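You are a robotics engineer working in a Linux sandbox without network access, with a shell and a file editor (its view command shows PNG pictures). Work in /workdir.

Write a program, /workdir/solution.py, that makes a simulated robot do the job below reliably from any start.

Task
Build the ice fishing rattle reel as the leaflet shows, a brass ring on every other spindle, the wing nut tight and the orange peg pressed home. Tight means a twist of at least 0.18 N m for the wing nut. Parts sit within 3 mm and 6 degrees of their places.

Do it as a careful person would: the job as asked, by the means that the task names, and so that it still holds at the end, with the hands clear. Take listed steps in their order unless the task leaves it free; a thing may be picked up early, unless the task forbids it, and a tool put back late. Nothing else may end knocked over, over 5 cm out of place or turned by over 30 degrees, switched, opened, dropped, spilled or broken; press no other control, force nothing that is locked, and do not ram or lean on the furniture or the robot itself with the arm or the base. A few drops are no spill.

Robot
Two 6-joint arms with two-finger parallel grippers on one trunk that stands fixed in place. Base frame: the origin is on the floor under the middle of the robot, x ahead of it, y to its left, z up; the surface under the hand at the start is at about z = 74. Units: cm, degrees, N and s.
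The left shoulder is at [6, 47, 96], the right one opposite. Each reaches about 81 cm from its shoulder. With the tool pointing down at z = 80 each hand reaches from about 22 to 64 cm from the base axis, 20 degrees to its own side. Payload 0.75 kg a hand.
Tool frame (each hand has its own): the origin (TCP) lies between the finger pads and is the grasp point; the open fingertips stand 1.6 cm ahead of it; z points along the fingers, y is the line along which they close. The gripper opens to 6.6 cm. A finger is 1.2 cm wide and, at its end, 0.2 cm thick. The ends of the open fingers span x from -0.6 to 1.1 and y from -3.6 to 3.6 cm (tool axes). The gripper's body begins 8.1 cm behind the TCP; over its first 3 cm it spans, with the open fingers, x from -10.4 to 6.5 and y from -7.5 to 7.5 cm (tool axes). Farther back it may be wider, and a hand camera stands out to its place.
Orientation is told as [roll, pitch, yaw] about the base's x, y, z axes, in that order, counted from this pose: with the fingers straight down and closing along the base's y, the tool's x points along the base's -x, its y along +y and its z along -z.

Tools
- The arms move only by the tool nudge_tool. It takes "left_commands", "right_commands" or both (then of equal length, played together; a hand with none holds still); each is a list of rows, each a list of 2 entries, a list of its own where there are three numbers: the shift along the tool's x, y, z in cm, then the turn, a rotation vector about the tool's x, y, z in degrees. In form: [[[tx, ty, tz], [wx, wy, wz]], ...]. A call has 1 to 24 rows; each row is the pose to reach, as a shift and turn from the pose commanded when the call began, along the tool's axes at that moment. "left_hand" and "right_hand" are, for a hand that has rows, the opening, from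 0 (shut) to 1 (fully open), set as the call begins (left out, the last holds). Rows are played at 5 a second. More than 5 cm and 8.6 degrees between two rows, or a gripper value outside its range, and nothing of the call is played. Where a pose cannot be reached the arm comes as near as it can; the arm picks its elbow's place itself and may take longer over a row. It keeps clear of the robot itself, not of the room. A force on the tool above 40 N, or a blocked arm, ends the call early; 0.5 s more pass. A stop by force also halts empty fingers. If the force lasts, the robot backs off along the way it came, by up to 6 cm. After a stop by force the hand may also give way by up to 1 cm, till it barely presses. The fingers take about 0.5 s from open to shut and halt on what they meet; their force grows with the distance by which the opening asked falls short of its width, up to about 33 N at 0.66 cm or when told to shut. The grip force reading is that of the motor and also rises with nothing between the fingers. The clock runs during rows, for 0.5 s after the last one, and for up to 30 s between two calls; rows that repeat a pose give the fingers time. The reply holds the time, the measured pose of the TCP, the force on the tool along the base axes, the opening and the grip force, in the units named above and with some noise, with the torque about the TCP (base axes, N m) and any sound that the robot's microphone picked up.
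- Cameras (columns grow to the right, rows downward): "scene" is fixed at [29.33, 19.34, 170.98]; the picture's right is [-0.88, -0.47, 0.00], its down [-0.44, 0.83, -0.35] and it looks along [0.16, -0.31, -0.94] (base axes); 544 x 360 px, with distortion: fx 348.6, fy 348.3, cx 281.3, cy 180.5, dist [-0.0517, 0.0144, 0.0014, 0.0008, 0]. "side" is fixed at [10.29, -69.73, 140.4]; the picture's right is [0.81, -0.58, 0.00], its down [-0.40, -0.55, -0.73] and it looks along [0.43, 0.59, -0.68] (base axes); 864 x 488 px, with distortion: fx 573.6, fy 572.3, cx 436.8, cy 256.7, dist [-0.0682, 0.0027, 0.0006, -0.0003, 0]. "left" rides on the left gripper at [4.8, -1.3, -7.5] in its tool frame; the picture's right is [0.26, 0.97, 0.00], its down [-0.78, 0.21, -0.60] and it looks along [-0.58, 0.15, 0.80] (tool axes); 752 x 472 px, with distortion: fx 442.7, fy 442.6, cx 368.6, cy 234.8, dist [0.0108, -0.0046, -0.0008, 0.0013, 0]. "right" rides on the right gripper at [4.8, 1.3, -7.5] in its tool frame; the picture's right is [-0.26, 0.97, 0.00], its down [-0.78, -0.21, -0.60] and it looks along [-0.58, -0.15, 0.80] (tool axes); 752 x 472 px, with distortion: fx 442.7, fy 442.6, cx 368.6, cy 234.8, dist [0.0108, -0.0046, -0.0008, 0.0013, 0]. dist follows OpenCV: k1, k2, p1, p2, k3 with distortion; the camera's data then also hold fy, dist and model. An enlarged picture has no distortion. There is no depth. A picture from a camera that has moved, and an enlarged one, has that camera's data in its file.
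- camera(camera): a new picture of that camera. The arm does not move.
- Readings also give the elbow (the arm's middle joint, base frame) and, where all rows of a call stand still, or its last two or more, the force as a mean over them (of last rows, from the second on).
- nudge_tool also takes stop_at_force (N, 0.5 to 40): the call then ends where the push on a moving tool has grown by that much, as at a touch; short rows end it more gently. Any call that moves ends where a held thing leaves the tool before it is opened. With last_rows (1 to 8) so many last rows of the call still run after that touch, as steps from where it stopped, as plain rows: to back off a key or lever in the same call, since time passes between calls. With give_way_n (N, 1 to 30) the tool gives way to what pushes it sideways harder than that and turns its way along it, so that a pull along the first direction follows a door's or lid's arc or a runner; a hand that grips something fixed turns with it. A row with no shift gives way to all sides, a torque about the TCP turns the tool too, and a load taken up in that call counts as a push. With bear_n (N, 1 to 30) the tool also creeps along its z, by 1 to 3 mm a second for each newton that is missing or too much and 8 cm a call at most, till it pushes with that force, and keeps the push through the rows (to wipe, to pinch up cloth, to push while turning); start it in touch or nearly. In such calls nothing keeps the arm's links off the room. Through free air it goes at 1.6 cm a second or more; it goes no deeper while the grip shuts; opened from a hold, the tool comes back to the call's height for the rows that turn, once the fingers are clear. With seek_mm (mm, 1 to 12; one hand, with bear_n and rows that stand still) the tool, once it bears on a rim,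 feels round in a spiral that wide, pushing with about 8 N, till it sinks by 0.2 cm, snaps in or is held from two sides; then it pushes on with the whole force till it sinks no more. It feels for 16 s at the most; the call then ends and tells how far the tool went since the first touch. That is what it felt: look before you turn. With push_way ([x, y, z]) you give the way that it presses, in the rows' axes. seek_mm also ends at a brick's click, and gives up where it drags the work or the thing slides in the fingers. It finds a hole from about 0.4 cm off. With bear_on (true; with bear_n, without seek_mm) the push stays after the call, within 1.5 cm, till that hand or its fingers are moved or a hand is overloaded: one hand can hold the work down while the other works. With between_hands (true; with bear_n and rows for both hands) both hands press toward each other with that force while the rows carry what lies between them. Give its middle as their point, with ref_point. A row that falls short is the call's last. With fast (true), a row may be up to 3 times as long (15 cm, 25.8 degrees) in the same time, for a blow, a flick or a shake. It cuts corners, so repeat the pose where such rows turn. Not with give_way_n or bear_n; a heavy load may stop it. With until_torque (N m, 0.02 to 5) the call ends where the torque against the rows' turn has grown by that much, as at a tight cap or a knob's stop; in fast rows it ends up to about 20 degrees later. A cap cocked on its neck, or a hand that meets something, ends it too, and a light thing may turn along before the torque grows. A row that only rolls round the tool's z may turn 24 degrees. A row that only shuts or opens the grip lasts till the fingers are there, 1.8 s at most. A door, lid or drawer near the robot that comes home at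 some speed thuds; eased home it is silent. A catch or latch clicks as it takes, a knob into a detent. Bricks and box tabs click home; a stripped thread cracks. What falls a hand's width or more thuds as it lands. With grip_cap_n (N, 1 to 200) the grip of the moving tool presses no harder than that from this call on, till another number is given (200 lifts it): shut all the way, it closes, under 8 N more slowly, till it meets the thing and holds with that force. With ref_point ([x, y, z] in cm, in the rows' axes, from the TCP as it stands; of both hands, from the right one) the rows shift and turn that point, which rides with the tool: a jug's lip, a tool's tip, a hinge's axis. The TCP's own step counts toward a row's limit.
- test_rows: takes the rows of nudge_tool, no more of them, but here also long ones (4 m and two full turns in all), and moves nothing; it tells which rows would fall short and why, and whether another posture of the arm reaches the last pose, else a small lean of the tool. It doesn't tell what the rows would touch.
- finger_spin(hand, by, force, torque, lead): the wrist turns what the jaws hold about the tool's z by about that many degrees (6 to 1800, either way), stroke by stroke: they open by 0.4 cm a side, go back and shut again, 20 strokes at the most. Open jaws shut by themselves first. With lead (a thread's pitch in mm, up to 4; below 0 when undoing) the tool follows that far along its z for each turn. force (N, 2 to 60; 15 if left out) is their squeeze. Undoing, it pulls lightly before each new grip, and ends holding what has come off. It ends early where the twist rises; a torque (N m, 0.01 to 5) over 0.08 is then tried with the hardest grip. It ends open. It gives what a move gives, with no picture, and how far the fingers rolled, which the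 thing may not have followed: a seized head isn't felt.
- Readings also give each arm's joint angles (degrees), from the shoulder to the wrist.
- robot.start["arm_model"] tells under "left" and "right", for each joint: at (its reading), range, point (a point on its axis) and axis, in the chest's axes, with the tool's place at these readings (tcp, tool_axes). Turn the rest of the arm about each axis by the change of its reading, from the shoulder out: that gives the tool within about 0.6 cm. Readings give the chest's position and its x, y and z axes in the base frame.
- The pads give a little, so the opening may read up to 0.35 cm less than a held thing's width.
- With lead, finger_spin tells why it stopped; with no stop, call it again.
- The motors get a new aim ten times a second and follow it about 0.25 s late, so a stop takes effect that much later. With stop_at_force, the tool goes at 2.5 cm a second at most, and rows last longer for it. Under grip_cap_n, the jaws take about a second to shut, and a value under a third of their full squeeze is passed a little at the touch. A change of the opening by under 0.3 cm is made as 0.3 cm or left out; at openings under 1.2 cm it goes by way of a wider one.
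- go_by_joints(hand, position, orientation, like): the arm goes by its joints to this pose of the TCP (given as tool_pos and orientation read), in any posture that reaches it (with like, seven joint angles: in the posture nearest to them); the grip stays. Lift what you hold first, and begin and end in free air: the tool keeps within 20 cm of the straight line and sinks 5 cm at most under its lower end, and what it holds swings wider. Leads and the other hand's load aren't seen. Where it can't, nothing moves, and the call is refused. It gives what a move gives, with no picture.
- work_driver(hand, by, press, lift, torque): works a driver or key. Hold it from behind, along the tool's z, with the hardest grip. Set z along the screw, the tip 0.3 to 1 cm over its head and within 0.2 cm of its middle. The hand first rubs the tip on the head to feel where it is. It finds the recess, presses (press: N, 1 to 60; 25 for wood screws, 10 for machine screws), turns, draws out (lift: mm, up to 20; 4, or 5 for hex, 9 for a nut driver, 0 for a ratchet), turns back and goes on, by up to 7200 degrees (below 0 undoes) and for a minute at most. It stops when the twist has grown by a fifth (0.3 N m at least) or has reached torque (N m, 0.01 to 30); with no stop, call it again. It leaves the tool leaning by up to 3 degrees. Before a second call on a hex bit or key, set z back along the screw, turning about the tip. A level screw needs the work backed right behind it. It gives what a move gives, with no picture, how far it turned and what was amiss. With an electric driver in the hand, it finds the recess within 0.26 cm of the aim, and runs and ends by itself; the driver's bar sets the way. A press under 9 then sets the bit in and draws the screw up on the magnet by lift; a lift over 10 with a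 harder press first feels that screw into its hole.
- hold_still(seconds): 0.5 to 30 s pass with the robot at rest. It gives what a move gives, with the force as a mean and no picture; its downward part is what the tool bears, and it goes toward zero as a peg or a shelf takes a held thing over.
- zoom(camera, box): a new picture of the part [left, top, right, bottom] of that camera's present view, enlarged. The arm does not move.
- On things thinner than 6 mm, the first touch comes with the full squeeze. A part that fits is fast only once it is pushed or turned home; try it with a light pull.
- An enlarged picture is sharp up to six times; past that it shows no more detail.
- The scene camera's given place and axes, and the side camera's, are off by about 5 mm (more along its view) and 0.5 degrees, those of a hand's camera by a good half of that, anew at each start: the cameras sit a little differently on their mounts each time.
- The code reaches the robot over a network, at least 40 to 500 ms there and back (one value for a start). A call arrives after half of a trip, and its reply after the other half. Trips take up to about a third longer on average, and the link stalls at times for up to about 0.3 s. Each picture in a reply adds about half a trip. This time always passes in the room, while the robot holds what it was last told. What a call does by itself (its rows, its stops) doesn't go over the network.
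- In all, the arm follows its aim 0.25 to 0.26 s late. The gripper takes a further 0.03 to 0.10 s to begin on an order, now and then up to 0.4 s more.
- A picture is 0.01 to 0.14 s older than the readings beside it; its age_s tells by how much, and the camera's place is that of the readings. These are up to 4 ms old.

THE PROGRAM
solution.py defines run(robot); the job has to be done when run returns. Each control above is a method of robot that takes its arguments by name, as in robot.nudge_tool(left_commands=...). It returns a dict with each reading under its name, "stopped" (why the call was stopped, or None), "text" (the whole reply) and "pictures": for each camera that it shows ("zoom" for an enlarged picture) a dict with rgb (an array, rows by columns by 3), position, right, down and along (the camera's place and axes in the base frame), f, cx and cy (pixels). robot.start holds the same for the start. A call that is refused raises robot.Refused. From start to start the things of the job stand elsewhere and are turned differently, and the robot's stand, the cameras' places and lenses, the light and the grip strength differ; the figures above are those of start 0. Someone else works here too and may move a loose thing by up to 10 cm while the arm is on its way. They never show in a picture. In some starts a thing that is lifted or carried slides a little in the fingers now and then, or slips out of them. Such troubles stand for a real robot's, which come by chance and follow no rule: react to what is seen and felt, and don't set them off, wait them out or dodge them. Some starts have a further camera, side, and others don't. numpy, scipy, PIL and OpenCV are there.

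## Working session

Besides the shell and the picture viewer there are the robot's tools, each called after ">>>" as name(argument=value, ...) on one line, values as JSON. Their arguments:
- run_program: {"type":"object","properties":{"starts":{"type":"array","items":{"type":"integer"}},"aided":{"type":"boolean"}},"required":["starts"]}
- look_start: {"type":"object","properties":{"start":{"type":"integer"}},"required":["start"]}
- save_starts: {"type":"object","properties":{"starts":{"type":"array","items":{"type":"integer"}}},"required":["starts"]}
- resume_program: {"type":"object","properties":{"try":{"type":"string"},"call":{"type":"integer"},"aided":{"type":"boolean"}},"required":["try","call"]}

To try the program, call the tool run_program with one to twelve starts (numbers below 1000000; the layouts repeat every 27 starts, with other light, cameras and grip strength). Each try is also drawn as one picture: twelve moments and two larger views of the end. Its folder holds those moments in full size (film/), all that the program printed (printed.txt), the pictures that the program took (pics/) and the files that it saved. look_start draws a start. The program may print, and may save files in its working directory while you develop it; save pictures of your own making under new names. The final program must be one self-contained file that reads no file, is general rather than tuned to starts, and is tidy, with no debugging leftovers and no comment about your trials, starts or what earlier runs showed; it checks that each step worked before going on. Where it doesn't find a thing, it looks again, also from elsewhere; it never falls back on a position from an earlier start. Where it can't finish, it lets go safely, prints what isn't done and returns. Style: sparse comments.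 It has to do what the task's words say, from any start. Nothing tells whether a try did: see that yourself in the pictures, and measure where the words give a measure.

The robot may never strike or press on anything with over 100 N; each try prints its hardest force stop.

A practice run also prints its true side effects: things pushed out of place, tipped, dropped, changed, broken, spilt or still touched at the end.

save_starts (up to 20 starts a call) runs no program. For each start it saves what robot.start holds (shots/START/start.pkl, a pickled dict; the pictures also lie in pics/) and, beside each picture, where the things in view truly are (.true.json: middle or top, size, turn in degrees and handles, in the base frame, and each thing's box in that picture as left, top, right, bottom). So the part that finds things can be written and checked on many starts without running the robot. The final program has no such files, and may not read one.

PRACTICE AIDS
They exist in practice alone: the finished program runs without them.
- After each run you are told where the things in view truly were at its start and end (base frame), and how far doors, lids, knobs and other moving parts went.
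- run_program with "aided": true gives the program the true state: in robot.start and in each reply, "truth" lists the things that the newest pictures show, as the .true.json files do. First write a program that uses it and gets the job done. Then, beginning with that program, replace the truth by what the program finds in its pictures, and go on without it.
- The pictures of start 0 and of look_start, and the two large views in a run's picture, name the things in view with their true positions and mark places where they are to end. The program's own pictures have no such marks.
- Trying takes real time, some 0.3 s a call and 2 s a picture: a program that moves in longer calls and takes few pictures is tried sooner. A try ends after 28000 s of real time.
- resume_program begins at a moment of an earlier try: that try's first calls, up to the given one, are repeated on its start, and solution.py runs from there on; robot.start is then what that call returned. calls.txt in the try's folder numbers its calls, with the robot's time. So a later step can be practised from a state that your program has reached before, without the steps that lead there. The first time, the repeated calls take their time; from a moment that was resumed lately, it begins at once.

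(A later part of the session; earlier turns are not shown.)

```bash
cd /workdir && cat src/40_arm.py src/50_bench.py
```

```text
# ---------------------------------------------------------------- arms

UPPER_ARM, FOREARM, WRIST, BEND = 30.58, 30.0, 19.97, 11.23 * DEG
LOWEST = np.array([-120, -60, 20, -150, 14, -168]) * DEG
HIGHEST = np.array([120, 68, 150, 150, 120, 168]) * DEG
FINGERS_DOWN = np.diag([-1., 1, -1])


def forward(q):
    """The tool's pose from the shoulder."""
    turn = rz(q[0])
    fore = turn @ ry(q[1] + q[2])
    R = fore @ rz(q[3]) @ ry(q[4]) @ rz(q[5])
    return pose(turn @ ry(q[1] + BEND)[:, 2] * UPPER_ARM + fore[:, 2] * FOREARM + R[:, 2] * WRIST, R)


def backward(T):
    w = T[:3, 3] - WRIST * T[:3, 2]
    d, line = np.linalg.norm(w), np.arctan2(np.hypot(w[0], w[1]), w[2])
    a = np.arccos(np.clip((UPPER_ARM ** 2 + d * d - FOREARM ** 2) / (2 * UPPER_ARM * d), -1, 1))
    b = np.arccos(np.clip((FOREARM ** 2 + d * d - UPPER_ARM ** 2) / (2 * FOREARM * d), -1, 1))
    M = (rz(bearing(w)) @ ry(line + b)).T @ T[:3, :3]
    return np.array([bearing(w), line - a - BEND, a + b + BEND, np.arctan2(M[1, 2], M[0, 2]),
                     np.arccos(np.clip(M[2, 2], -1, 1)), np.arctan2(M[2, 1], -M[2, 0])])


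def loads(q):
    """Gravity's torque on each joint, roughly from -1 to 1."""
    upper, s, c = np.sin(q[1] + BEND), np.sin(q[1] + q[2]), np.cos(q[1] + q[2])
    hand = s * np.cos(q[4]) + c * np.cos(q[3]) * np.sin(q[4])
    return np.array([0, .55 * upper + .35 * s + .1 * hand, .78 * s + .22 * hand, -s * np.sin(q[3]) * np.sin(q[4]),
                     c * np.sin(q[4]) + s * np.cos(q[3]) * np.cos(q[4]), 0])


def margin(q):
    """How far a posture is from the joints' limits, a stretched elbow and a straight wrist."""
    return min((q - LOWEST).min(), (HIGHEST - q).min(), q[2] - 36 * DEG)


class Arm:
    """One arm. q is what its joints read; at() is where the tool truly is, as far as the filter knows."""
    DOUBT = np.r_[np.array([1, 1, 1, 2, 2, 2, .6, .6, .8, .8]) * DEG, .2, .12, .08, .2]
    SAG = np.array([0, 1.45, .62, .4, .2, 0]) * DEG
    PLAY = np.array([[.12, .35, .35, .24, .22, .25], [0, .65, 0, 0, 0, 0]]) * DEG
    STIFFNESS = np.array([16000, 16000, 16000, 2000, 2000, 2000])

    def __init__(self, robot, side, belief, pair):
        self.robot, self.side, self.belief, self.pair = robot, side, belief, pair
        self.sign = 1 if side == 'left' else -1
        self.shoulder = np.array([6., 47 * self.sign, 96])
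        self.slots = belief.add(len(self.DOUBT))
        belief.loosen(self.slots, self.DOUBT)
        self.trim = np.zeros((2, 6))
        self.take(robot.start)
        self.aim = None
        self.first = Picture(robot.start['pictures'][side])
        self.mount = inv(self.read) @ self.first.T
        self.camera = Frame(belief, self, self.mount, spread(.2, .45, .25, .25))
        self.load, self.snapped = None, False

    def take(self, reply):
        roll, pitch, yaw = np.array(reply[self.side + '_orientation']) * DEG
        self.read = pose(reply[self.side + '_tool_pos'], rz(yaw) @ ry(pitch) @ expm([roll, 0, 0]) @ FINGERS_DOWN)
        self.q = backward(shifted(self.read, -self.shoulder))
        self.width, self.reply = reply[self.side + '_width'], reply

    def error(self, q):
        x = self.belief.x[self.slots]
        return x[:6] + np.r_[0, x[6:10], 0] * loads(q)

    def root(self):
        return self.shoulder + self.belief.x[self.slots[10]] * UP

    def at(self, q=None):
        q = self.q if q is None else q
        return shifted(forward(q + self.error(q)), self.root()) @ pose(self.belief.x[self.slots[11:]])

    def chain(self):
        return list(self.slots)

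    def joints(self, T):
        q = backward(shifted(T @ pose(-self.belief.x[self.slots[11:]]), -self.root()))
        return q - self.error(q - self.error(q))

    def picture(self, box=None):
        if box is None:
            picture = Picture(self.robot.camera(camera=self.side)['pictures'][self.side])
        else:
            picture = Picture(self.robot.zoom(camera=self.side, box=box)['pictures']['zoom'])
        self.q = backward(shifted(picture.T @ inv(self.mount), -self.shoulder))
        return picture

    def anchor(self):
        """Rows count from the commanded pose; this makes that pose known again."""
        self.aim = shifted(forward(self.q + self.lead(self.q, 0)), self.shoulder)
        M = self.aim[:3, :3] @ FINGERS_DOWN
        angles = np.array([np.arctan2(M[2, 1], M[2, 2]), -np.arcsin(M[2, 0]), bearing(M[:, 0])]) / DEG
        with contextlib.suppress(self.robot.Refused):
            self.take(self.robot.go_by_joints(hand=self.side, position=self.aim[:3, 3].tolist(), orientation=angles.tolist(),
                                              like=list(self.reply[self.side + '_joint angles'])))

    def play(self, aims, opening=None, **options):
        """Commands these joint angles, one after another; tells why the arm stopped early, if it did."""
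        last = self.aimed()
        poses = [self.aim]
        for q in aims:
            rolls = np.abs(q - last)[:5].max() < 1e-6
            step = offset(forward(last), forward(q))
            turn = max(np.abs(q - last).max(), np.linalg.norm(step[3:]))
            n = int(max(np.linalg.norm(step[:3]) / 4.7, turn / ((23.5 if rolls else 8.2) * DEG))) + 1
            poses += [shifted(forward(last + (q - last) * k / n), self.shoulder) for k in range(1, n + 1)]
            last = q
        if opening is not None:
            options[self.side + '_hand'] = float(np.clip(opening / FULL_OPENING, 0, 1))
        for i in range(1, len(poses), 24):
            rows = [offset(self.aim, T) for T in poses[i:i + 24]]
            options[self.side + '_commands'] = [[x[:3].tolist(), (x[3:] / DEG).tolist()] for x in rows]
            reply = self.robot.nudge_tool(**options)
            self.aim = poses[i + len(rows) - 1]
            self.snapped |= 'snap' in reply['text']
            stopped = 'out of reach' if 'out of reach' in reply['text'] else reply['stopped']
            for arm in self.pair:
                arm.take(reply)
                if reply['stopped'] or stopped and arm is self:
                    arm.aim = None
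            TRACE('reply', self)
            for arm in self.pair:
                if arm.load and ('left the tool' in reply['text'] or arm.width < .25):
                    part, arm.load = arm.load, None
                    part.lose()
                    raise Trouble(f'the {part.name} slipped out of the fingers')
            if stopped:
                return stopped

    def lead(self, q, way):
        """How far the command must be ahead of joints that move this way, against weight and friction."""
        load = loads(q)
        return self.trim[0] - self.SAG * load + way * (self.PLAY[0] + self.PLAY[1] * np.abs(load) + self.trim[1])

    def follow(self, path, opening=None, free=True, extra=0., **options):
        """Goes along a path of joint readings and eases into its end."""
        if self.aim is None:
            self.anchor()
        way, aims, mark, q0 = np.zeros(6), [], self.q, self.q
        before = path[-2] if len(path) > 1 else self.q
        if np.abs(path[-1] - before).max() > DEG:
            path = path[:-1] + [before + k * (path[-1] - before) for k in (.6, .9, 1)]
        for q in path:
            moved = np.abs(q - mark) > np.array([.03, .05, .06, .1, .1, .15]) * DEG
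            way, mark = np.where(moved, np.sign(q - mark), way), np.where(moved, q, mark)
            aims.append(q + self.lead(q, way))
        aims = list(np.array(aims) + extra)
        stopped = self.play(aims + aims[-1:], opening, **options)
        short = path[-1] - self.q
        TRACE('move', self, q0, path, aims[-1], way, free, stopped)
        if stopped == 'out of reach':
            stopped = self.play(aims[-1:] * 2)
        if free and stopped:
            raise Trouble(f'the {self.side} arm was stopped on its way')
        if free and np.abs(short).max() > 2.5 * DEG:
            self.aim = None
        elif free:
            self.trim += .12 * np.clip(short, -.5 * DEG, .5 * DEG) * [np.abs(way), .5 * way]
        return stopped

    def tip(self):
        return apply(self.at(), FINGERTIP)

    def hang(self, T):
        """How far the load hangs under the fingertips with the tool at this pose."""
        if self.load is None:
            return 0.
        return apply(T, FINGERTIP)[2] - apply(T @ self.load.local(), self.load.shape.skin)[:, 2].min() + .5

    def jacobian(self, point):
        return np.array([apply(self.at(self.q + d), point) - apply(self.at(), point) for d in np.eye(6) * 1e-4]).T / 1e-4

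    def line(self, start, goal, step):
        """Joint readings along a straight line of the tool."""
        x = offset(start, goal)
        n = int(max(np.linalg.norm(x[:3]) / step, np.linalg.norm(x[3:]) / (2.2 * step * DEG))) + 1
        return [self.joints(bump(start, x * k / n)) for k in range(1, n + 1)]

    def glide(self, goal, step=1.5, **options):
        return self.follow(self.line(self.at(), goal, step), **options)

    def aimed(self):
        if self.aim is None:
            self.anchor()
        return backward(shifted(self.aim, -self.shoulder))

    def grip(self, opening, rows=3, **options):
        return self.play([self.aimed()] * rows, opening, **options)

    def roll(self, angle, step, opening=None, wait=0, **options):
        """Turns the last joint alone, after some rows of rest for the fingers."""
        q = self.aimed()
        return self.play([q + a * np.eye(6)[5] for a in [0] * wait + list(spaced(0, angle, step)[1:])], opening, **options)

    def springs(self, force):
        """How far the joints' commands must go on for the fingertips to push with this force."""
        return self.jacobian(FINGERTIP).T @ force / self.STIFFNESS

    def arc(self, q0, q1, floor):
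        """Joint readings from one posture to another, raised where the fingertips would dip under the floor."""
        A, B = self.at(q0), self.at(q1)
        n = int(max(np.abs(q1 - q0).max() / (6 * DEG), np.linalg.norm(A[:3, 3] - B[:3, 3]) / 3.5)) + 1
        path = []
        for k in range(1, n):
            q = q0 + (q1 - q0) * k / n
            for _ in range(3):
                tip = apply(self.at(q), FINGERTIP) - self.shoulder
                q[1] -= max(floor - self.shoulder[2] - tip[2], 0) / max(np.hypot(tip[0], tip[1]), 20)
            path.append(q)
        return path + [q1]


# ---------------------------------------------------------------- the bench and what is on it

class Bench:
    def __init__(self, robot):
        self.robot, self.belief = robot, Filter()
        self.arms, self.things = [], []
        self.arms += [Arm(robot, side, self.belief, self.arms) for side in ('left', 'right')]

    def add(self, name):
        self.things.append(Thing(self.belief, KINDS[name]))
        return self.things[-1]

    def cover(self, camera, but=None):
        """All that may hide a thing from a camera, in that camera's frame."""
        solids = [(t.shape, t.at()) for t in self.things if t is not but]
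        solids += [(shape, arm.at() @ T) for arm in self.arms for shape, T in jaws(arm.width)]
        solids += [(shape, arm.at()) for arm in self.arms if arm.slots[0] not in camera.chain() for shape in HOUSING]
        back = inv(camera.at())
        return Group((PLATFORM, back), *[(shape, back @ T) for shape, T in solids])

    def find_fingers(self, arm, picture):
        """The fingers in the picture tell how the camera sits on the hand."""
        tips = Thing(self.belief, Kind('fingers', Group(*jaws(arm.width, [FINGER]))), arm)
        return sight(picture, arm.camera, tips, Group(*[(s, inv(arm.camera.local()) @ T)
                                                       for s, T in jaws(arm.width, [KNUCKLE])]), .3)

    def snapshot(self, arm, things):
        """A picture of the hand's camera, enlarged as far as these things are sure to stay in it."""
        spots = []
        for thing in things:
            T, _, S = self.belief.predict(arm.camera, thing)
            P = apply(T, thing.shape.skin)
            swing = min(3 * np.sqrt(S[5, 5]), 1) * np.linalg.norm(thing.shape.skin[:, :2], axis=1, keepdims=True)
            room = (3 * np.sqrt(np.linalg.eigvalsh(S[:3, :3])[1]) + swing + .4) * arm.first.f[0] / P[:, 2:].clip(4)
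            spots += [arm.first.pixel(P) - room, arm.first.pixel(P) + room]
        size = arm.first.size
        low, high = np.vstack(spots).min(0).clip(0, size), np.vstack(spots).max(0).clip(0, size)
        half = size * max(((high - low) / size).max(), .25) / 2
        if half[0] > .42 * size[0]:
            return arm.picture()
        middle = np.clip((low + high) / 2, half, size - half)
        return arm.picture([int(v) for v in np.r_[middle - half, middle + half]])

    def see(self, arm, *things):
        return self.read(self.snapshot(arm, things), arm.camera, things)

    def shown(self, picture, camera, thing):
        """How much of a thing's outline is in sight; from 1 on it is enough to go by."""
        T = inv(camera.at()) @ thing.at()
        eye = inv(T)[:3, 3]
        full = (~thing.shape.hides(thing.shape.edges(eye)[0], eye)).sum()
        return len(picture.outline(thing.shape, T, self.cover(camera, thing))[0]) / np.clip(.2 * full, 20, 45)

    def twist(self, thing, doubt):
        """A thing may have turned under the parts that sit on it."""
        way = np.zeros(len(self.belief.x))
        way[[t.slots[5] for t in self.things if t.parent is thing]] = -doubt
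        way[thing.slots[5]] = doubt
        self.belief.P += np.outer(way, way)

    def find(self, picture, camera, thing, movable):
        """Looks for a thing where it should be and, if it fits poorly there, where these things may have taken it."""
        cover, before = self.cover(camera, thing), self.belief.P.copy()
        result = match(picture, camera, thing, thing.shape, cover)
        if result[0] < .66 and movable is not None:
            for host in movable:
                host.loosen(host.slack())
            if thing.shape is BASE:
                self.twist(thing, 15 * DEG)
            if sight(picture, camera, thing, cover, max(result[0] + .08, .55)):
                return True
            self.belief.P = before
        return sight(picture, camera, thing, cover, result=result)

    def read(self, picture, camera, things):
        """Finds these things in a picture, the one that shows most first; tells which were found."""
        found, pinned, shown = {}, [], {t: self.shown(picture, camera, t) for t in things}
        for thing in sorted(things, key=lambda t: shown[t] * len(t.shape.skin) ** .5, reverse=True):
            movable = [host for host in thing.hosts()[:1 if thing.name == 'spindle' else None] if host not in pinned]
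            found[thing] = shown[thing] > 1 and self.find(picture, camera, thing, movable if shown[thing] > 1.5 else None)
            pinned += thing.hosts() * bool(found[thing])
        return [found[t] for t in things]


def viewpoint(target, azimuth, tilt, distance, angle=23 * DEG):
    """The tool's pose at which its camera has the target at this distance, just beyond the fingertips."""
    R = facing(azimuth, tilt)
    return pose(target - R @ [4.8 - distance * np.sin(angle), 0, distance * np.cos(angle) - 7.5], R)
```

```bash
cd /workdir && cat src/55_survey.py src/60_plan.py
```

```text
# ---------------------------------------------------------------- the view from above

SCALE = 11
NEAR, FAR = np.array([12., -58]), np.array([86., 66])


def from_above(picture, camera, zoom=None):
    """Redraws a picture as if its camera looked straight down, sharpened by enlargements; gives it and its camera."""
    eye = camera.at()[:3, 3]
    y, x = np.meshgrid(np.arange(FAR[1], NEAR[1], -1 / SCALE), np.arange(FAR[0], NEAR[0], -1 / SCALE))
    points = apply(inv(camera.at()), np.stack([x, y, 0 * x + TABLE], -1))
    spots = picture.pixel(points)
    shown = picture.shows(spots) & (np.hypot(x - eye[0], y - eye[1]) < 1.3 * (eye[2] - TABLE))
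    plain = sample(picture.rgb, spots) * shown[..., None].astype('u1')
    rgb = plain.copy()
    if zoom:
        size = picture.size / min(6, SCALE * np.median(points[..., 2]) / picture.f[0])
        for box in tiles(spots[shown & (x > 17) & (x < 75)][::37], size, picture.size):
            tile = zoom(box)
            uv = tile.pixel(points)
            inside = tile.shows(uv, 1) & shown
            fine = sample(tile.rgb, uv)[inside]
            if len(fine):
                rgb[inside] = (fine * np.median((plain[inside] + 1.) / (fine + 1.), axis=0)).clip(0, 255)
    view = Picture(dict(rgb=rgb, position=eye, right=[0, -1, 0], down=[-1, 0, 0], along=[0, 0, -1],
                        f=SCALE * (eye[2] - TABLE), cx=SCALE * (FAR[1] - eye[1]), cy=SCALE * (FAR[0] - eye[0])))
    return view, Seat(camera, inv(camera.at()) @ view.T)


def tiles(spots, size, limit):
    """Overlapping boxes of one size that cover these pixels."""
    step = size - 10
    for v in np.arange(spots[:, 1].min(), spots[:, 1].max(), step[1]):
        row = spots[(spots[:, 1] >= v) & (spots[:, 1] <= v + step[1]), 0]
        for u in np.arange(row.min(), row.max(), step[0]):
            corner = np.clip([u - 5, v - 5], 0, limit - size)
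            yield [int(c) for c in np.r_[corner, corner + size]]


def colours(picture):
    """For each colour, from 0 to 1, how much each pixel stands out from the bench in that way."""
    def ramp(v, low, high):
        return np.clip((v - low) / (high - low), 0, 1)
    level = np.log(cv2.GaussianBlur(picture.rgb, (0, 0), .8).astype('f4') + 6)
    ground = cv2.medianBlur(cv2.resize(picture.rgb, None, fx=1 / 8, fy=1 / 8, interpolation=cv2.INTER_AREA), 31)
    light = (level - np.log(cv2.resize(ground, level.shape[1::-1]).astype('f4') + 6)).mean(2)
    r, g, b = cv2.split(level - np.median(level[picture.rgb.any(2)], axis=0))
    plain = 1 - ramp(r - b, .12, .3)
    slope = np.linalg.norm(np.dstack([cv2.Sobel(picture.tone, -1, k, 1 - k) for k in (0, 1)]), axis=2) / 8
    glints = ramp(cv2.GaussianBlur(slope, (0, 0), 1.5), 5, 14)
    return {'tan': 1 - plain, 'red': ramp(r - g, .3, .55), 'green': ramp(g - r, .08, .25),
            'white': plain * ramp(light, .1, .25), 'black': plain * ramp(-light, .22, .5),
            'steel': glints, 'brass': glints * (1 - .35 * plain)}


def silhouette(picture, points):
    mask, uv = np.zeros(picture.size[::-1], 'u1'), picture.pixel(points[points[:, 2] > 2])
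    return cv2.fillConvexPoly(mask, cv2.convexHull(uv.round().astype('i4')), 1) if len(uv) else mask


def on_bench(picture, uv, height=0.):
    """The points at this height that show in these pixels of the view from above."""
    depth = picture.T[2, 3] - TABLE - height
    return apply(picture.T, np.insert((np.asarray(uv) - picture.centre) / picture.f, 2, 1, axis=-1) * depth)


def find_leaflet(picture):
    """The pose of the middle of the leaflet's foot."""
    blue = cv2.blur(picture.rgb[..., 2], (3, 3))
    far = blue[:len(blue) // 3]
    paper = blue > (np.percentile(far, 95) + np.median(blue[blue > 0])) / 2
    paper = cv2.morphologyEx(paper.astype('u1'), cv2.MORPH_CLOSE, np.ones((7, 7)))
    paper = cv2.morphologyEx(paper, cv2.MORPH_OPEN, np.ones((5, 5)))
    outlines = cv2.findContours(paper, cv2.RETR_EXTERNAL, cv2.CHAIN_APPROX_SIMPLE)[0]
    hull = cv2.convexHull(max(outlines, key=lambda c: cv2.contourArea(c) * (c[:, 0, 1].min() < len(far))))
    corners = on_bench(picture, cv2.approxPolyDP(hull, .8 * SCALE, True)[:, 0])
    a, b = max(zip(corners, np.roll(corners, -1, axis=0)), key=lambda side: side[1][1] - side[0][1])
    return upright(*(a + b)[:2] / 2, TABLE, bearing(b - a) - np.pi / 2)


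def find_edge(picture):
    """How far ahead of the robot the bench begins."""
    slope = np.linalg.norm(picture.tone[4:] - picture.tone[:-4], axis=2)[:, 27 * SCALE:-24 * SCALE]
    slope = np.median(cv2.dilate(slope, np.ones((7, 1))), axis=1)
    x = FAR[0] - (np.arange(len(slope)) + 5) / SCALE
    return np.r_[x[(x < 34) & (slope > 9 + 1.3 * np.median(slope))], 16][0]


def likely_places(picture, stain, shape, period, count):
    """The poses on the bench at which the shape's footprint is most filled and least surrounded by its colour."""
    low = shape.skin[shape.skin[:, 2] < 3.3]
    size, height = np.linalg.norm(low[:, :2], axis=1).max(), low[:, 2].max() * .7
    step = 1 if size < 2.5 else 2 if size < 5 else 4
    stain = cv2.resize(stain, None, fx=1 / step, fy=1 / step, interpolation=cv2.INTER_AREA)
    r, rim = int((size + 1.2) * SCALE / step), int(.9 * SCALE / step)
    turns = spaced(0, period, min(1.2 / size, .4))[:-1] if period else [0.]
    scores = []
    for a in turns:
        inner = np.zeros((2 * r + 1, 2 * r + 1), 'f4')
        cv2.fillConvexPoly(inner, cv2.convexHull(np.round(r - (low @ rz(a).T)[:, 1::-1] * SCALE / step).astype('i4')), 1)
        outer = cv2.dilate(inner, cv2.getStructuringElement(cv2.MORPH_ELLIPSE, (2 * rim + 1,) * 2)) - inner
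        scores.append(cv2.filter2D(stain, -1, inner / inner.sum() - outer / outer.sum()))
    score, ways, places = np.max(scores, 0), np.argmax(scores, 0), []
    while len(places) < count and score.max() > .15:
        v, u = np.unravel_index(score.argmax(), score.shape)
        x, y, _ = on_bench(picture, (np.array([u, v]) + .5) * step - .5, height)
        places.append(upright(x, y, TABLE, turns[ways[v, u]]))
        cv2.circle(score, (int(u), int(v)), max(r // 3, int(2 * SCALE / step)), 0, -1)
    return places


class Surveyor(Bench):
    def __init__(self, robot):
        super().__init__(robot)
        self.scene = Frame(self.belief, None, Picture(robot.start['pictures']['scene']).T, spread(.5, 1, .5, .5))
        self.leaflet = self.edge = self.cage = None
        counts = {'disc': 2, 'ring': 3, 'spindle': 6}
        self.parts = {name: [self.add(name) for _ in range(counts.get(name, 1))] for name in KINDS}
        self.holders = self.base, self.rack, self.tray = [self.parts[name][0] for name in ('reel arm', 'rack', 'tray')]
        for spindle, T in zip(self.parts['spindle'], RACK_SEATS):
            spindle.put(self.rack, T, spread(.1, .02, 1.5, 0))
        for name, T in TRAY_SEATS.items():
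            self.parts[name][0].put(self.tray, T, spread(.15, .02, .1, 0))
        for thing in self.things:
            thing.home = thing.parent and Seat(thing.parent, thing.local())

    def loose(self):
        return [t for t in self.things if t.parent is None]

    def whole(self, thing):
        """The shape of a thing with all that sits on it."""
        return Group(*[(t.shape, inv(thing.at()) @ t.at()) for t in self.things if thing in t.hosts()])

    def glance(self, view, camera, thing):
        """The arguments for finding a thing, with all on it, in a view from above."""
        shape, back = self.whole(thing), inv(camera.at())
        uv = view.pixel(apply(back @ thing.at(), shape.skin))
        near = [t for t in self.things if thing not in t.hosts() and np.linalg.norm(t.place() - thing.place()) < 25]
        return dict(picture=view.crop((uv.min(0) + uv.max(0)) / 2, np.ptp(uv, axis=0) / 2 + 5 * SCALE), camera=camera,
                    thing=thing, shape=shape, cover=Group(*[(t.shape, back @ t.at()) for t in near]))

    def locate(self, view, camera, stains, thing):
        """Looks for a lost thing all over the bench, save where other things are; tells whether it was found."""
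        back = inv(camera.at())
        taken = (~view.rgb.any(2)).astype('u1')
        taken[int((FAR[0] - self.edge + 3) * SCALE):] = 1
        solids = [(t.shape.skin, t.at()) for t in self.things if not t.lost()] + [(LEAFLET.points, self.leaflet.at())]
        solids += [(PLATFORM.points, np.eye(4))] + [(thing.shape.skin, T) for T in thing.mirages]
        solids += [(shape.points, arm.at() @ T) for arm in self.arms for shape, T in jaws(arm.width)]
        for points, T in solids:
            taken |= silhouette(view, apply(back @ T, points))
        stain = stains[thing.kind.colour] * (1 - cv2.dilate(taken, np.ones((9, 9))))
        shape, best = self.whole(thing), (.75, None)
        for lie in thing.kind.lies:
            period = thing.period if lie is STANDING else np.pi if thing.shape.reversible else 2 * np.pi
            turn = 0 if not period else 30 if period < 2 else 60 / np.ptp(shape.skin, axis=0).max() ** .7
            for T in likely_places(view, stain, Group((shape, lie)), period, 5):
                thing.put(None, T, spread(.6, .02, .1, turn), lie)
                glance = self.glance(view, camera, thing)
                score, found = match(**glance)
                if score > .5 and glance['picture'].support(shape, found[1], glance['cover'])[0] > .4:
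                    fill = cv2.mean(stain, silhouette(view, apply(found[1], shape.skin)))[0]
                    TRACE('note', '    ', thing.name, T[:2, 3], round(fill, 2), round(score, 2), level=1.5)
                    if fill > .3 and score + .4 * fill > best[0]:
                        T = camera.at() @ found[1] @ inv(lie)
                        best = score + .4 * fill, (upright(*T[:2, 3], TABLE, yaw_of(T)), spread(1, .02, .1, min(turn, 9)), lie)
        if best[1]:
            thing.put(None, *best[1])
        if not (best[1] and sight(**self.glance(view, camera, thing), least=.4)):
            thing.hide()
        return not thing.lost()

    def locate_lost(self, view, camera, things):
        """Gives those of these things that were lost and have been found."""
        stains = colours(view)
        return [t for t in things if t.parent is None and t.lost() and self.locate(view, camera, stains, t)]

    def overview(self):
        view, camera = from_above(Picture(self.robot.camera(camera='scene')['pictures']['scene']), self.scene,
                                  lambda box: Picture(self.robot.zoom(camera='scene', box=box)['pictures']['zoom']))
        if self.leaflet is None:
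            self.leaflet, self.edge = Seat(self.scene, inv(self.scene.at()) @ find_leaflet(view)), find_edge(view)
        return view, camera

    def take_stock(self, view, camera):
        """Looks for the loose things where they were, and for the holders anywhere; gives those left in doubt."""
        missed = {}
        for thing in self.loose():
            thing.mirages = []
            if not thing.lost():
                thing.loosen(spread(.3, 0, 0, 2 if thing.period or thing.lying() else 0))
                if not sight(**self.glance(view, camera, thing), least=.58):
                    missed[thing] = thing.at() @ inv(thing.lie), thing.lie
                    thing.lose()
        found = self.locate_lost(view, camera, self.holders)
        for thing, (T, lie) in missed.items():
            if thing not in found:
                thing.put(None, T, spread(.4, .05, .1, 4 if thing.period or lie is not STANDING else 0), lie)
        return [thing for thing in missed if thing not in found]
# ---------------------------------------------------------------- choosing grasps and places

FLOOR = TABLE + 14.5
DETOUR = 7
SPIN, ACROSS = 15 * DEG, (-1, 0, 1, 11, 12, 13)
TILTS = np.array([0, 10, 20, 28, 35, 41, 46, -10, -20, -30, -40]) * DEG
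SLANTS = np.array([52, 44, 36, 28, 16, 0, -16, -30, -42]) * DEG
ROLLS = np.array([0, 12, -12, 22, -22]) * DEG
HOUSING_CORNERS = np.vstack([block.corners for block in HOUSING])
HOUSING_EDGES = np.vstack([block.points[::4] for block in HOUSING])

# Hold: the tool's pose in a part's frame, the part's width there, how much wider the fingers open, and how much deeper
# they aim so as to be sure to touch what a thin part lies on.
# Target: the goal's frame, how the part lies in it, the turn after which the goal is the same, the height at which
# the part meets its seat, and the heights from which it may be let go.
Hold = collections.namedtuple('Hold', 'T width cost room sink', defaults=(1.4, 0))
Target = collections.namedtuple('Target', 'T lie period entry drops', defaults=(STANDING, 0, 0, [0]))
Plan = collections.namedtuple('Plan', 'cost arm hold turn drop')


class Obstacles:
    """The things near a place, as points that the gripper has to stay clear of."""

    def __init__(self, bench, place, but=(), more=()):
        skins = [apply(T, shape.skin) for shape, T in [(t.shape, t.at()) for t in bench.things if t not in but] + list(more)]
        skins = [P[np.linalg.norm((P - place)[:, :2], axis=1) < 24] for P in skins]
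        skins = [P for P in skins if len(P)] + [np.zeros((1, 3))]
        self.points, self.starts = np.vstack(skins), np.cumsum([0] + [len(P) for P in skins[:-1]])
        self.leaflet = bench.leaflet.at()

    def cost(self, T, *widths):
        P = apply(inv(T), self.points)
        P[:, 1] = np.abs(P[:, 1])
        body = np.min([block.distance(P) for block in HOUSING], axis=0)
        fingers = np.min([block.distance(P - [0, w / 2, 0]) for w in widths for block in (FINGER, KNUCKLE)], axis=0)
        body = np.r_[np.minimum.reduceat(body, self.starts), apply(T, HOUSING_CORNERS)[:, 2].min() - TABLE,
                     clearance(self.leaflet, T, max(widths)) - .5]
        fingers = np.minimum.reduceat(fingers, self.starts)
        if body.min() < .5 or fingers.min() < .08:
            return np.inf
        return (np.maximum(2 - body, 0) ** 2).sum() + 6 * (np.maximum(.7 - fingers, 0) ** 2).sum()


def clearance(leaflet, T, width):
    """How far the gripper is from the leaflet and from the robot's own platform."""
    points = np.vstack([HOUSING_EDGES] + [apply(J, shape.corners) for shape, J in jaws(width)])
    return min(LEAFLET.distance(apply(inv(leaflet) @ T, points)).min(), PLATFORM.distance(apply(T, points)).min())


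def strain(arm, *poses):
    """A cost for the postures of these poses; infinite where the arm cannot take them well."""
    Q = [arm.joints(T) for T in poses]
    least = min(margin(q) for q in Q)
    if least < 1.5 * DEG:
        return np.inf
    return 3 * max(1 - least / (14 * DEG), 0) ** 2 + .25 * Q[0][3] ** 2 + .1 * Q[0][5] ** 2


def lying_holds(thing):
    """Across the part, slanted so that it can be stood up and rolled for more reach, or by its ends."""
    radius, length, T = thing.lie[2, 3], 2 * abs(thing.lie[0, 3]), thing.at()
    ways = [(turn, way * tilt, roll, max(thing.kind.grip + .25, length / 2), thing.kind.width, (tilt - 40 * DEG) ** 2 + 14 * roll ** 2)
            for turn, way in ((np.pi, 1), (0, -1)) for tilt in SLANTS for roll in ROLLS if abs(roll) + abs(tilt) / 4 < 27 * DEG]
    if thing.shape is not NUT and length < FULL_OPENING - 1.2:
        ways += [(turn * DEG, k * SPIN, 0, length / 2, length, 4) for turn in (90, -90) for k in range(-3, 4)]
    for turn, tilt, roll, along, width, cost in ways:
        R = expm(roll * T[:3, 2]) @ facing(bearing(T[:, 2]) + turn, tilt)
        depth = radius - .15 - .5 * abs(R[2, 0]) - (width / 2 + .4) * abs(R[2, 1])
        cost += 30 * (R[:, 1] @ T[:3, 1]) ** 2 * (thing.shape is NUT)
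        yield Hold(inv(T) @ pose(apply(T, along * UP) - R[:, 2] * depth / R[2, 2] - R @ FINGERTIP, R), width, cost)


def standing_holds(thing):
    """From all sides and at many tilts.

    Only across the tray's ridge can the fingertips reach under a part's foot, and only between fingers that close
    along its tail does the reel arm hang level.
    """
    width, height = thing.kind.width, max(thing.kind.grip, .1)
    grips = [(spin, width, height, 0) for spin in range(24)]
    if thing.parent is not None and thing.parent.shape is TRAY:
        grips = [(spin, width, thing.kind.grip, 0) if spin in ACROSS else (spin, width, height, 6) for spin in range(24)]
    if thing.shape is NUT:
        grips = [(spin, width, height, 0) for spin in (6, 18)] + [(spin, BOSS, height, 1.5) for spin in ACROSS]
    if thing.shape is BASE:
        grips = [(spin + k, width, z, (z - height) / 2 + .5 * k * k) for spin in (6, 18) for k in range(-2, 3)
                 for z in (height, 9.4, 11.5, 12.2)]
    for (spin, width, height, cost), tilt in itertools.product(grips, TILTS):
        R, thin = facing(spin * SPIN, tilt), thing.kind.grip < 0 < height
        corner = thin * .5 * np.cos(tilt) * np.clip(tilt / (30 * DEG), -1, 1) * heading(spin * SPIN)
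        yield Hold(pose(corner + (height + .5 * abs(np.sin(tilt))) * UP - R @ FINGERTIP, R), width,
                   cost + 2 * (tilt - 15 * DEG) ** 2 + 2 * thin * tilt ** 2, sink=.3 * thin)


def holds(thing):
    """The ways to take a thing as it rests now, the handiest first."""
    ways = list(lying_holds(thing) if thing.lying() else standing_holds(thing))
    return sorted(ways + [hold._replace(cost=hold.cost + 3, room=.6) for hold in ways], key=lambda hold: hold.cost)


def backed(T, distance):
    return T @ pose((0, 0, -distance))


def aloft(T, hang=0.):
    return shifted(T, max(FLOOR + hang - apply(T, FINGERTIP)[2], 0) * UP)


def stand_off(thing):
    return 9. if thing.name in ('disc', 'reel arm') else 5.


def pick_cost(arm, thing, hold, around):
    T = thing.at() @ hold.T
    if T[2, 2] > -.5:
        return np.inf
    view = backed(T, stand_off(thing))
    cost = hold.cost + strain(arm, T, view, aloft(view), aloft(T, thing.kind.grip))
    for step in (T, backed(T, 2.5), view, shifted(T, 2.5 * UP), shifted(T, 6 * UP)):
        cost += around.cost(step, hold.width, hold.width + hold.room) * (1 if step is T else .2) if cost < np.inf else 0
    return cost


def easiest_pick(bench, thing, but=(), more=(), arms=None):
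    around, best = Obstacles(bench, thing.place(), [thing, *but], more), np.inf
    for hold, arm in itertools.product(holds(thing), bench.arms if arms is None else arms):
        if hold.cost < best - 1:
            best = min(best, pick_cost(arm, thing, hold, around))
    return best


def picks(bench, thing, around):
    """The ways to have a thing in hand as (cost, arm, hold), the best first."""
    if isinstance(thing.parent, Arm):
        yield 0, thing.parent, Hold(inv(thing.local()), thing.parent.width, 0)
        return
    known = []
    for hold, arm in itertools.product(holds(thing), bench.arms):
        while known and known[0][0] <= hold.cost:
            yield known.pop(0)
        cost = pick_cost(arm, thing, hold, around) + .3 * (arm is not bench.busy) + bench.dislike(thing, arm, hold)
        bisect.insort(known, (cost, arm, hold), key=lambda pick: pick[0])
    yield from known


def put_cost(arm, T, width, hang, target, around):
    """Gives the cost of letting a thing go from the tool's pose T, and from how high that is best done."""
    cost, drops = strain(arm, T, aloft(shifted(T, (target.entry + 3) * UP), hang)), target.drops
    if cost == np.inf:
        return cost, 0
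    heights = np.r_[drops, spaced(drops[-1], max(target.entry, drops[-1]) + 2, 2)[1:]]
    costs = np.array([around.cost(shifted(T, h * UP), width, width + .9) for h in heights])
    return min((cost + costs[k:].max() + .35 * h, h) for k, h in enumerate(drops))


def easiest_puts(bench, thing, target, but=(), more=()):
    """For each arm, the least cost of putting a thing in its place from one of its handiest holds."""
    around = Obstacles(bench, target.T[:3, 3], [thing, *but], more)
    poses = [(target.T @ pose(R=rz(k * SPIN)) @ hold.T, hold.width) for hold in holds(thing)[:4] for k in range(24)]
    return {arm: min(put_cost(arm, T, width, thing.kind.grip, target, around)[0] for T, width in poses) for arm in bench.arms}


def prospects(bench, thing, target, but=(), more=()):
    """Gives the cost of putting a thing in its place from where a double of it lies, if need be by way of the bench."""
    arms = [arm for arm, cost in easiest_puts(bench, thing, target, but, more).items() if cost < 4]

    def prospect(double):
        direct = plan(bench, double, target, [thing, *but], more).cost
        return direct if direct < DETOUR else min(direct, DETOUR + easiest_pick(bench, double, [thing, *but], more, arms))
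    return prospect


def plan(bench, thing, target, but=(), more=()):
    """The best arm, hold, turn about the goal's axis and height of release; no arm if there is no way."""
    here = Obstacles(bench, thing.place(), [thing, *but], more)
    there = Obstacles(bench, target.T[:3, 3], [t for t in bench.things if thing in t.hosts()] + list(but), more)
    best, known = Plan(np.inf, None, None, 0, 0), {}
    for first, arm, hold in picks(bench, thing, here):
        if first >= best.cost:
            break
        for turn in np.arange(0, 2 * np.pi - .01, target.period or SPIN):
            T = target.T @ pose(R=rz(turn)) @ target.lie @ hold.T
            key = arm.side, hold.width, tuple(T.round(3).ravel())
            if key not in known:
                known[key] = put_cost(arm, T, hold.width, thing.kind.grip, target, there)
            if first + known[key][0] < best.cost:
                best = Plan(first + known[key][0], arm, hold, turn, known[key][1])
    TRACE('planned', thing, best)
    return best


def grid(bench, step):
    x, y = np.meshgrid(np.arange(bench.edge + 3, 58, step), np.arange(-50, 50, step))
    return np.c_[x.ravel(), y.ravel(), 0 * x.ravel() + TABLE]


def gaps(points, shape, T):
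    """How far each point is from the shape, seen from above."""
    return cKDTree(apply(T, shape.skin)[:, :2]).query(points[..., :2])[0]


def reaches(bench, points):
    return [np.linalg.norm((points - arm.shoulder)[..., :2], axis=-1) for arm in bench.arms]


def over(value, limit):
    return np.maximum(value - limit, 0)


def sites(bench):
    """Poses for the reel arm, the best first: both arms reach it, one of them upright, and there is room around it."""
    base = bench.base
    axles = np.vstack([base.place(), grid(bench, 1.)])
    left, right = reaches(bench, axles)
    near = np.minimum(left, right)
    cost = .12 * over(near, 52) ** 2 + .04 * over(left, 62) ** 2 + .05 * over(right, 59) ** 2
    cost += .1 * over(31, axles[:, 0]) ** 2
    effort = 5 if bench.cage else 1.5
    cost += effort * (np.arange(len(axles)) > 0) + .02 * np.linalg.norm(axles - base.place(), axis=1)
    usable = (near < 56.5) & (left < 69) & (right < 66.5) & (axles[:, 0] > max(bench.edge + 4.5, 27))
    axles, turns = axles[usable], np.arange(-8, 9) * SPIN
    along = np.array([heading(yaw_of(base.at()) + a) for a in turns])
    spine = axles[:, None, None] + np.linspace(0, 15, 6)[:, None] * along[:, None]
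    half_width = np.linspace(6, 2.2, 6)
    cost = cost[usable, None] + .5 * turns ** 2 + effort * ((turns != 0) & (np.flatnonzero(usable) == 0)[:, None])
    tail = spine[:, :, -1]
    cost += over(max(bench.edge + 5, 27.5), tail[..., 0]) ** 2 + 9 * over(5, LEAFLET.distance(apply(inv(bench.leaflet.at()), tail)))
    fetch = np.array(reaches(bench, bench.parts['peg'][0].place()))
    cost += np.min([.1 * over(r, 59) ** 2 + min(.1 * over(f, 58) ** 2, 4) for r, f in zip(reaches(bench, tail), fetch)], axis=0)
    for thing in bench.things:
        if base in thing.hosts() or thing.lost():
            continue
        gap = gaps(spine, thing.shape, thing.at())
        room, to_axle = (gap - half_width).min(-1), gap[..., 0]
        if thing in (bench.rack, bench.tray):
            cost += 40 * over(1.2, room) + .3 * over(2.5, room)
        elif thing.parent is not None:
            cost += .06 * over(12, to_axle) ** 2
        else:
            crowding = .25 * over(3, room) ** 2 + .05 * over(11, to_axle) ** 2
            cost += np.where(room < 1.3, 4 if thing.name == 'disc' else 1.6, np.minimum(crowding, 1.6))
    for k in np.argsort(cost, axis=None)[:2000]:
        i, j = np.unravel_index(k, cost.shape)
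        if cost[i, j] < 25:
            yield cost[i, j], pose(axles[i], rz(bearing(along[j])))


def spots(bench, thing, site):
    """Free places away from the reel's site as (cost, the arm that brings the thing, pose), the best first."""
    points = grid(bench, 2.)
    size = thing.shape.radius if thing.name == 'disc' else 2.5
    others = [(t.shape, t.at()) for t in bench.things if t is not thing] + [(FINISHED, site)]
    room = np.min([gaps(points, shape, T) for shape, T in others], axis=0) - size
    room = np.minimum(room, np.minimum(LEAFLET.distance(apply(inv(bench.leaflet.at()), points)) - size - 3,
                                       2 * (points[:, 0] - max(bench.edge, 22) - size)))
    common = .15 * over(7, room) ** 2 + 99 * (room < 1.5) + over(np.abs(points[:, 1]), 42)
    common += .05 * over(18 + size, np.linalg.norm(points - site[:3, 3], axis=1)) ** 2
    common += .03 * np.linalg.norm(points - thing.place(), axis=1)
    found = []
    for (bring, near), (fetch, far) in itertools.product(zip(bench.arms, reaches(bench, points)), repeat=2):
        cost = common + .015 * (far - 43) ** 2 + .06 * over(near, 56) ** 2
        for _ in range(3):
            k = cost.argmin()
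            found.append((cost[k], bring, pose(points[k], rz(bearing(fetch.shoulder - points[k])))))
            cost += 99 * (np.linalg.norm(points - points[k], axis=1) < 7)
    return sorted((spot for spot in found if spot[0] < 99), key=lambda spot: spot[0])
```

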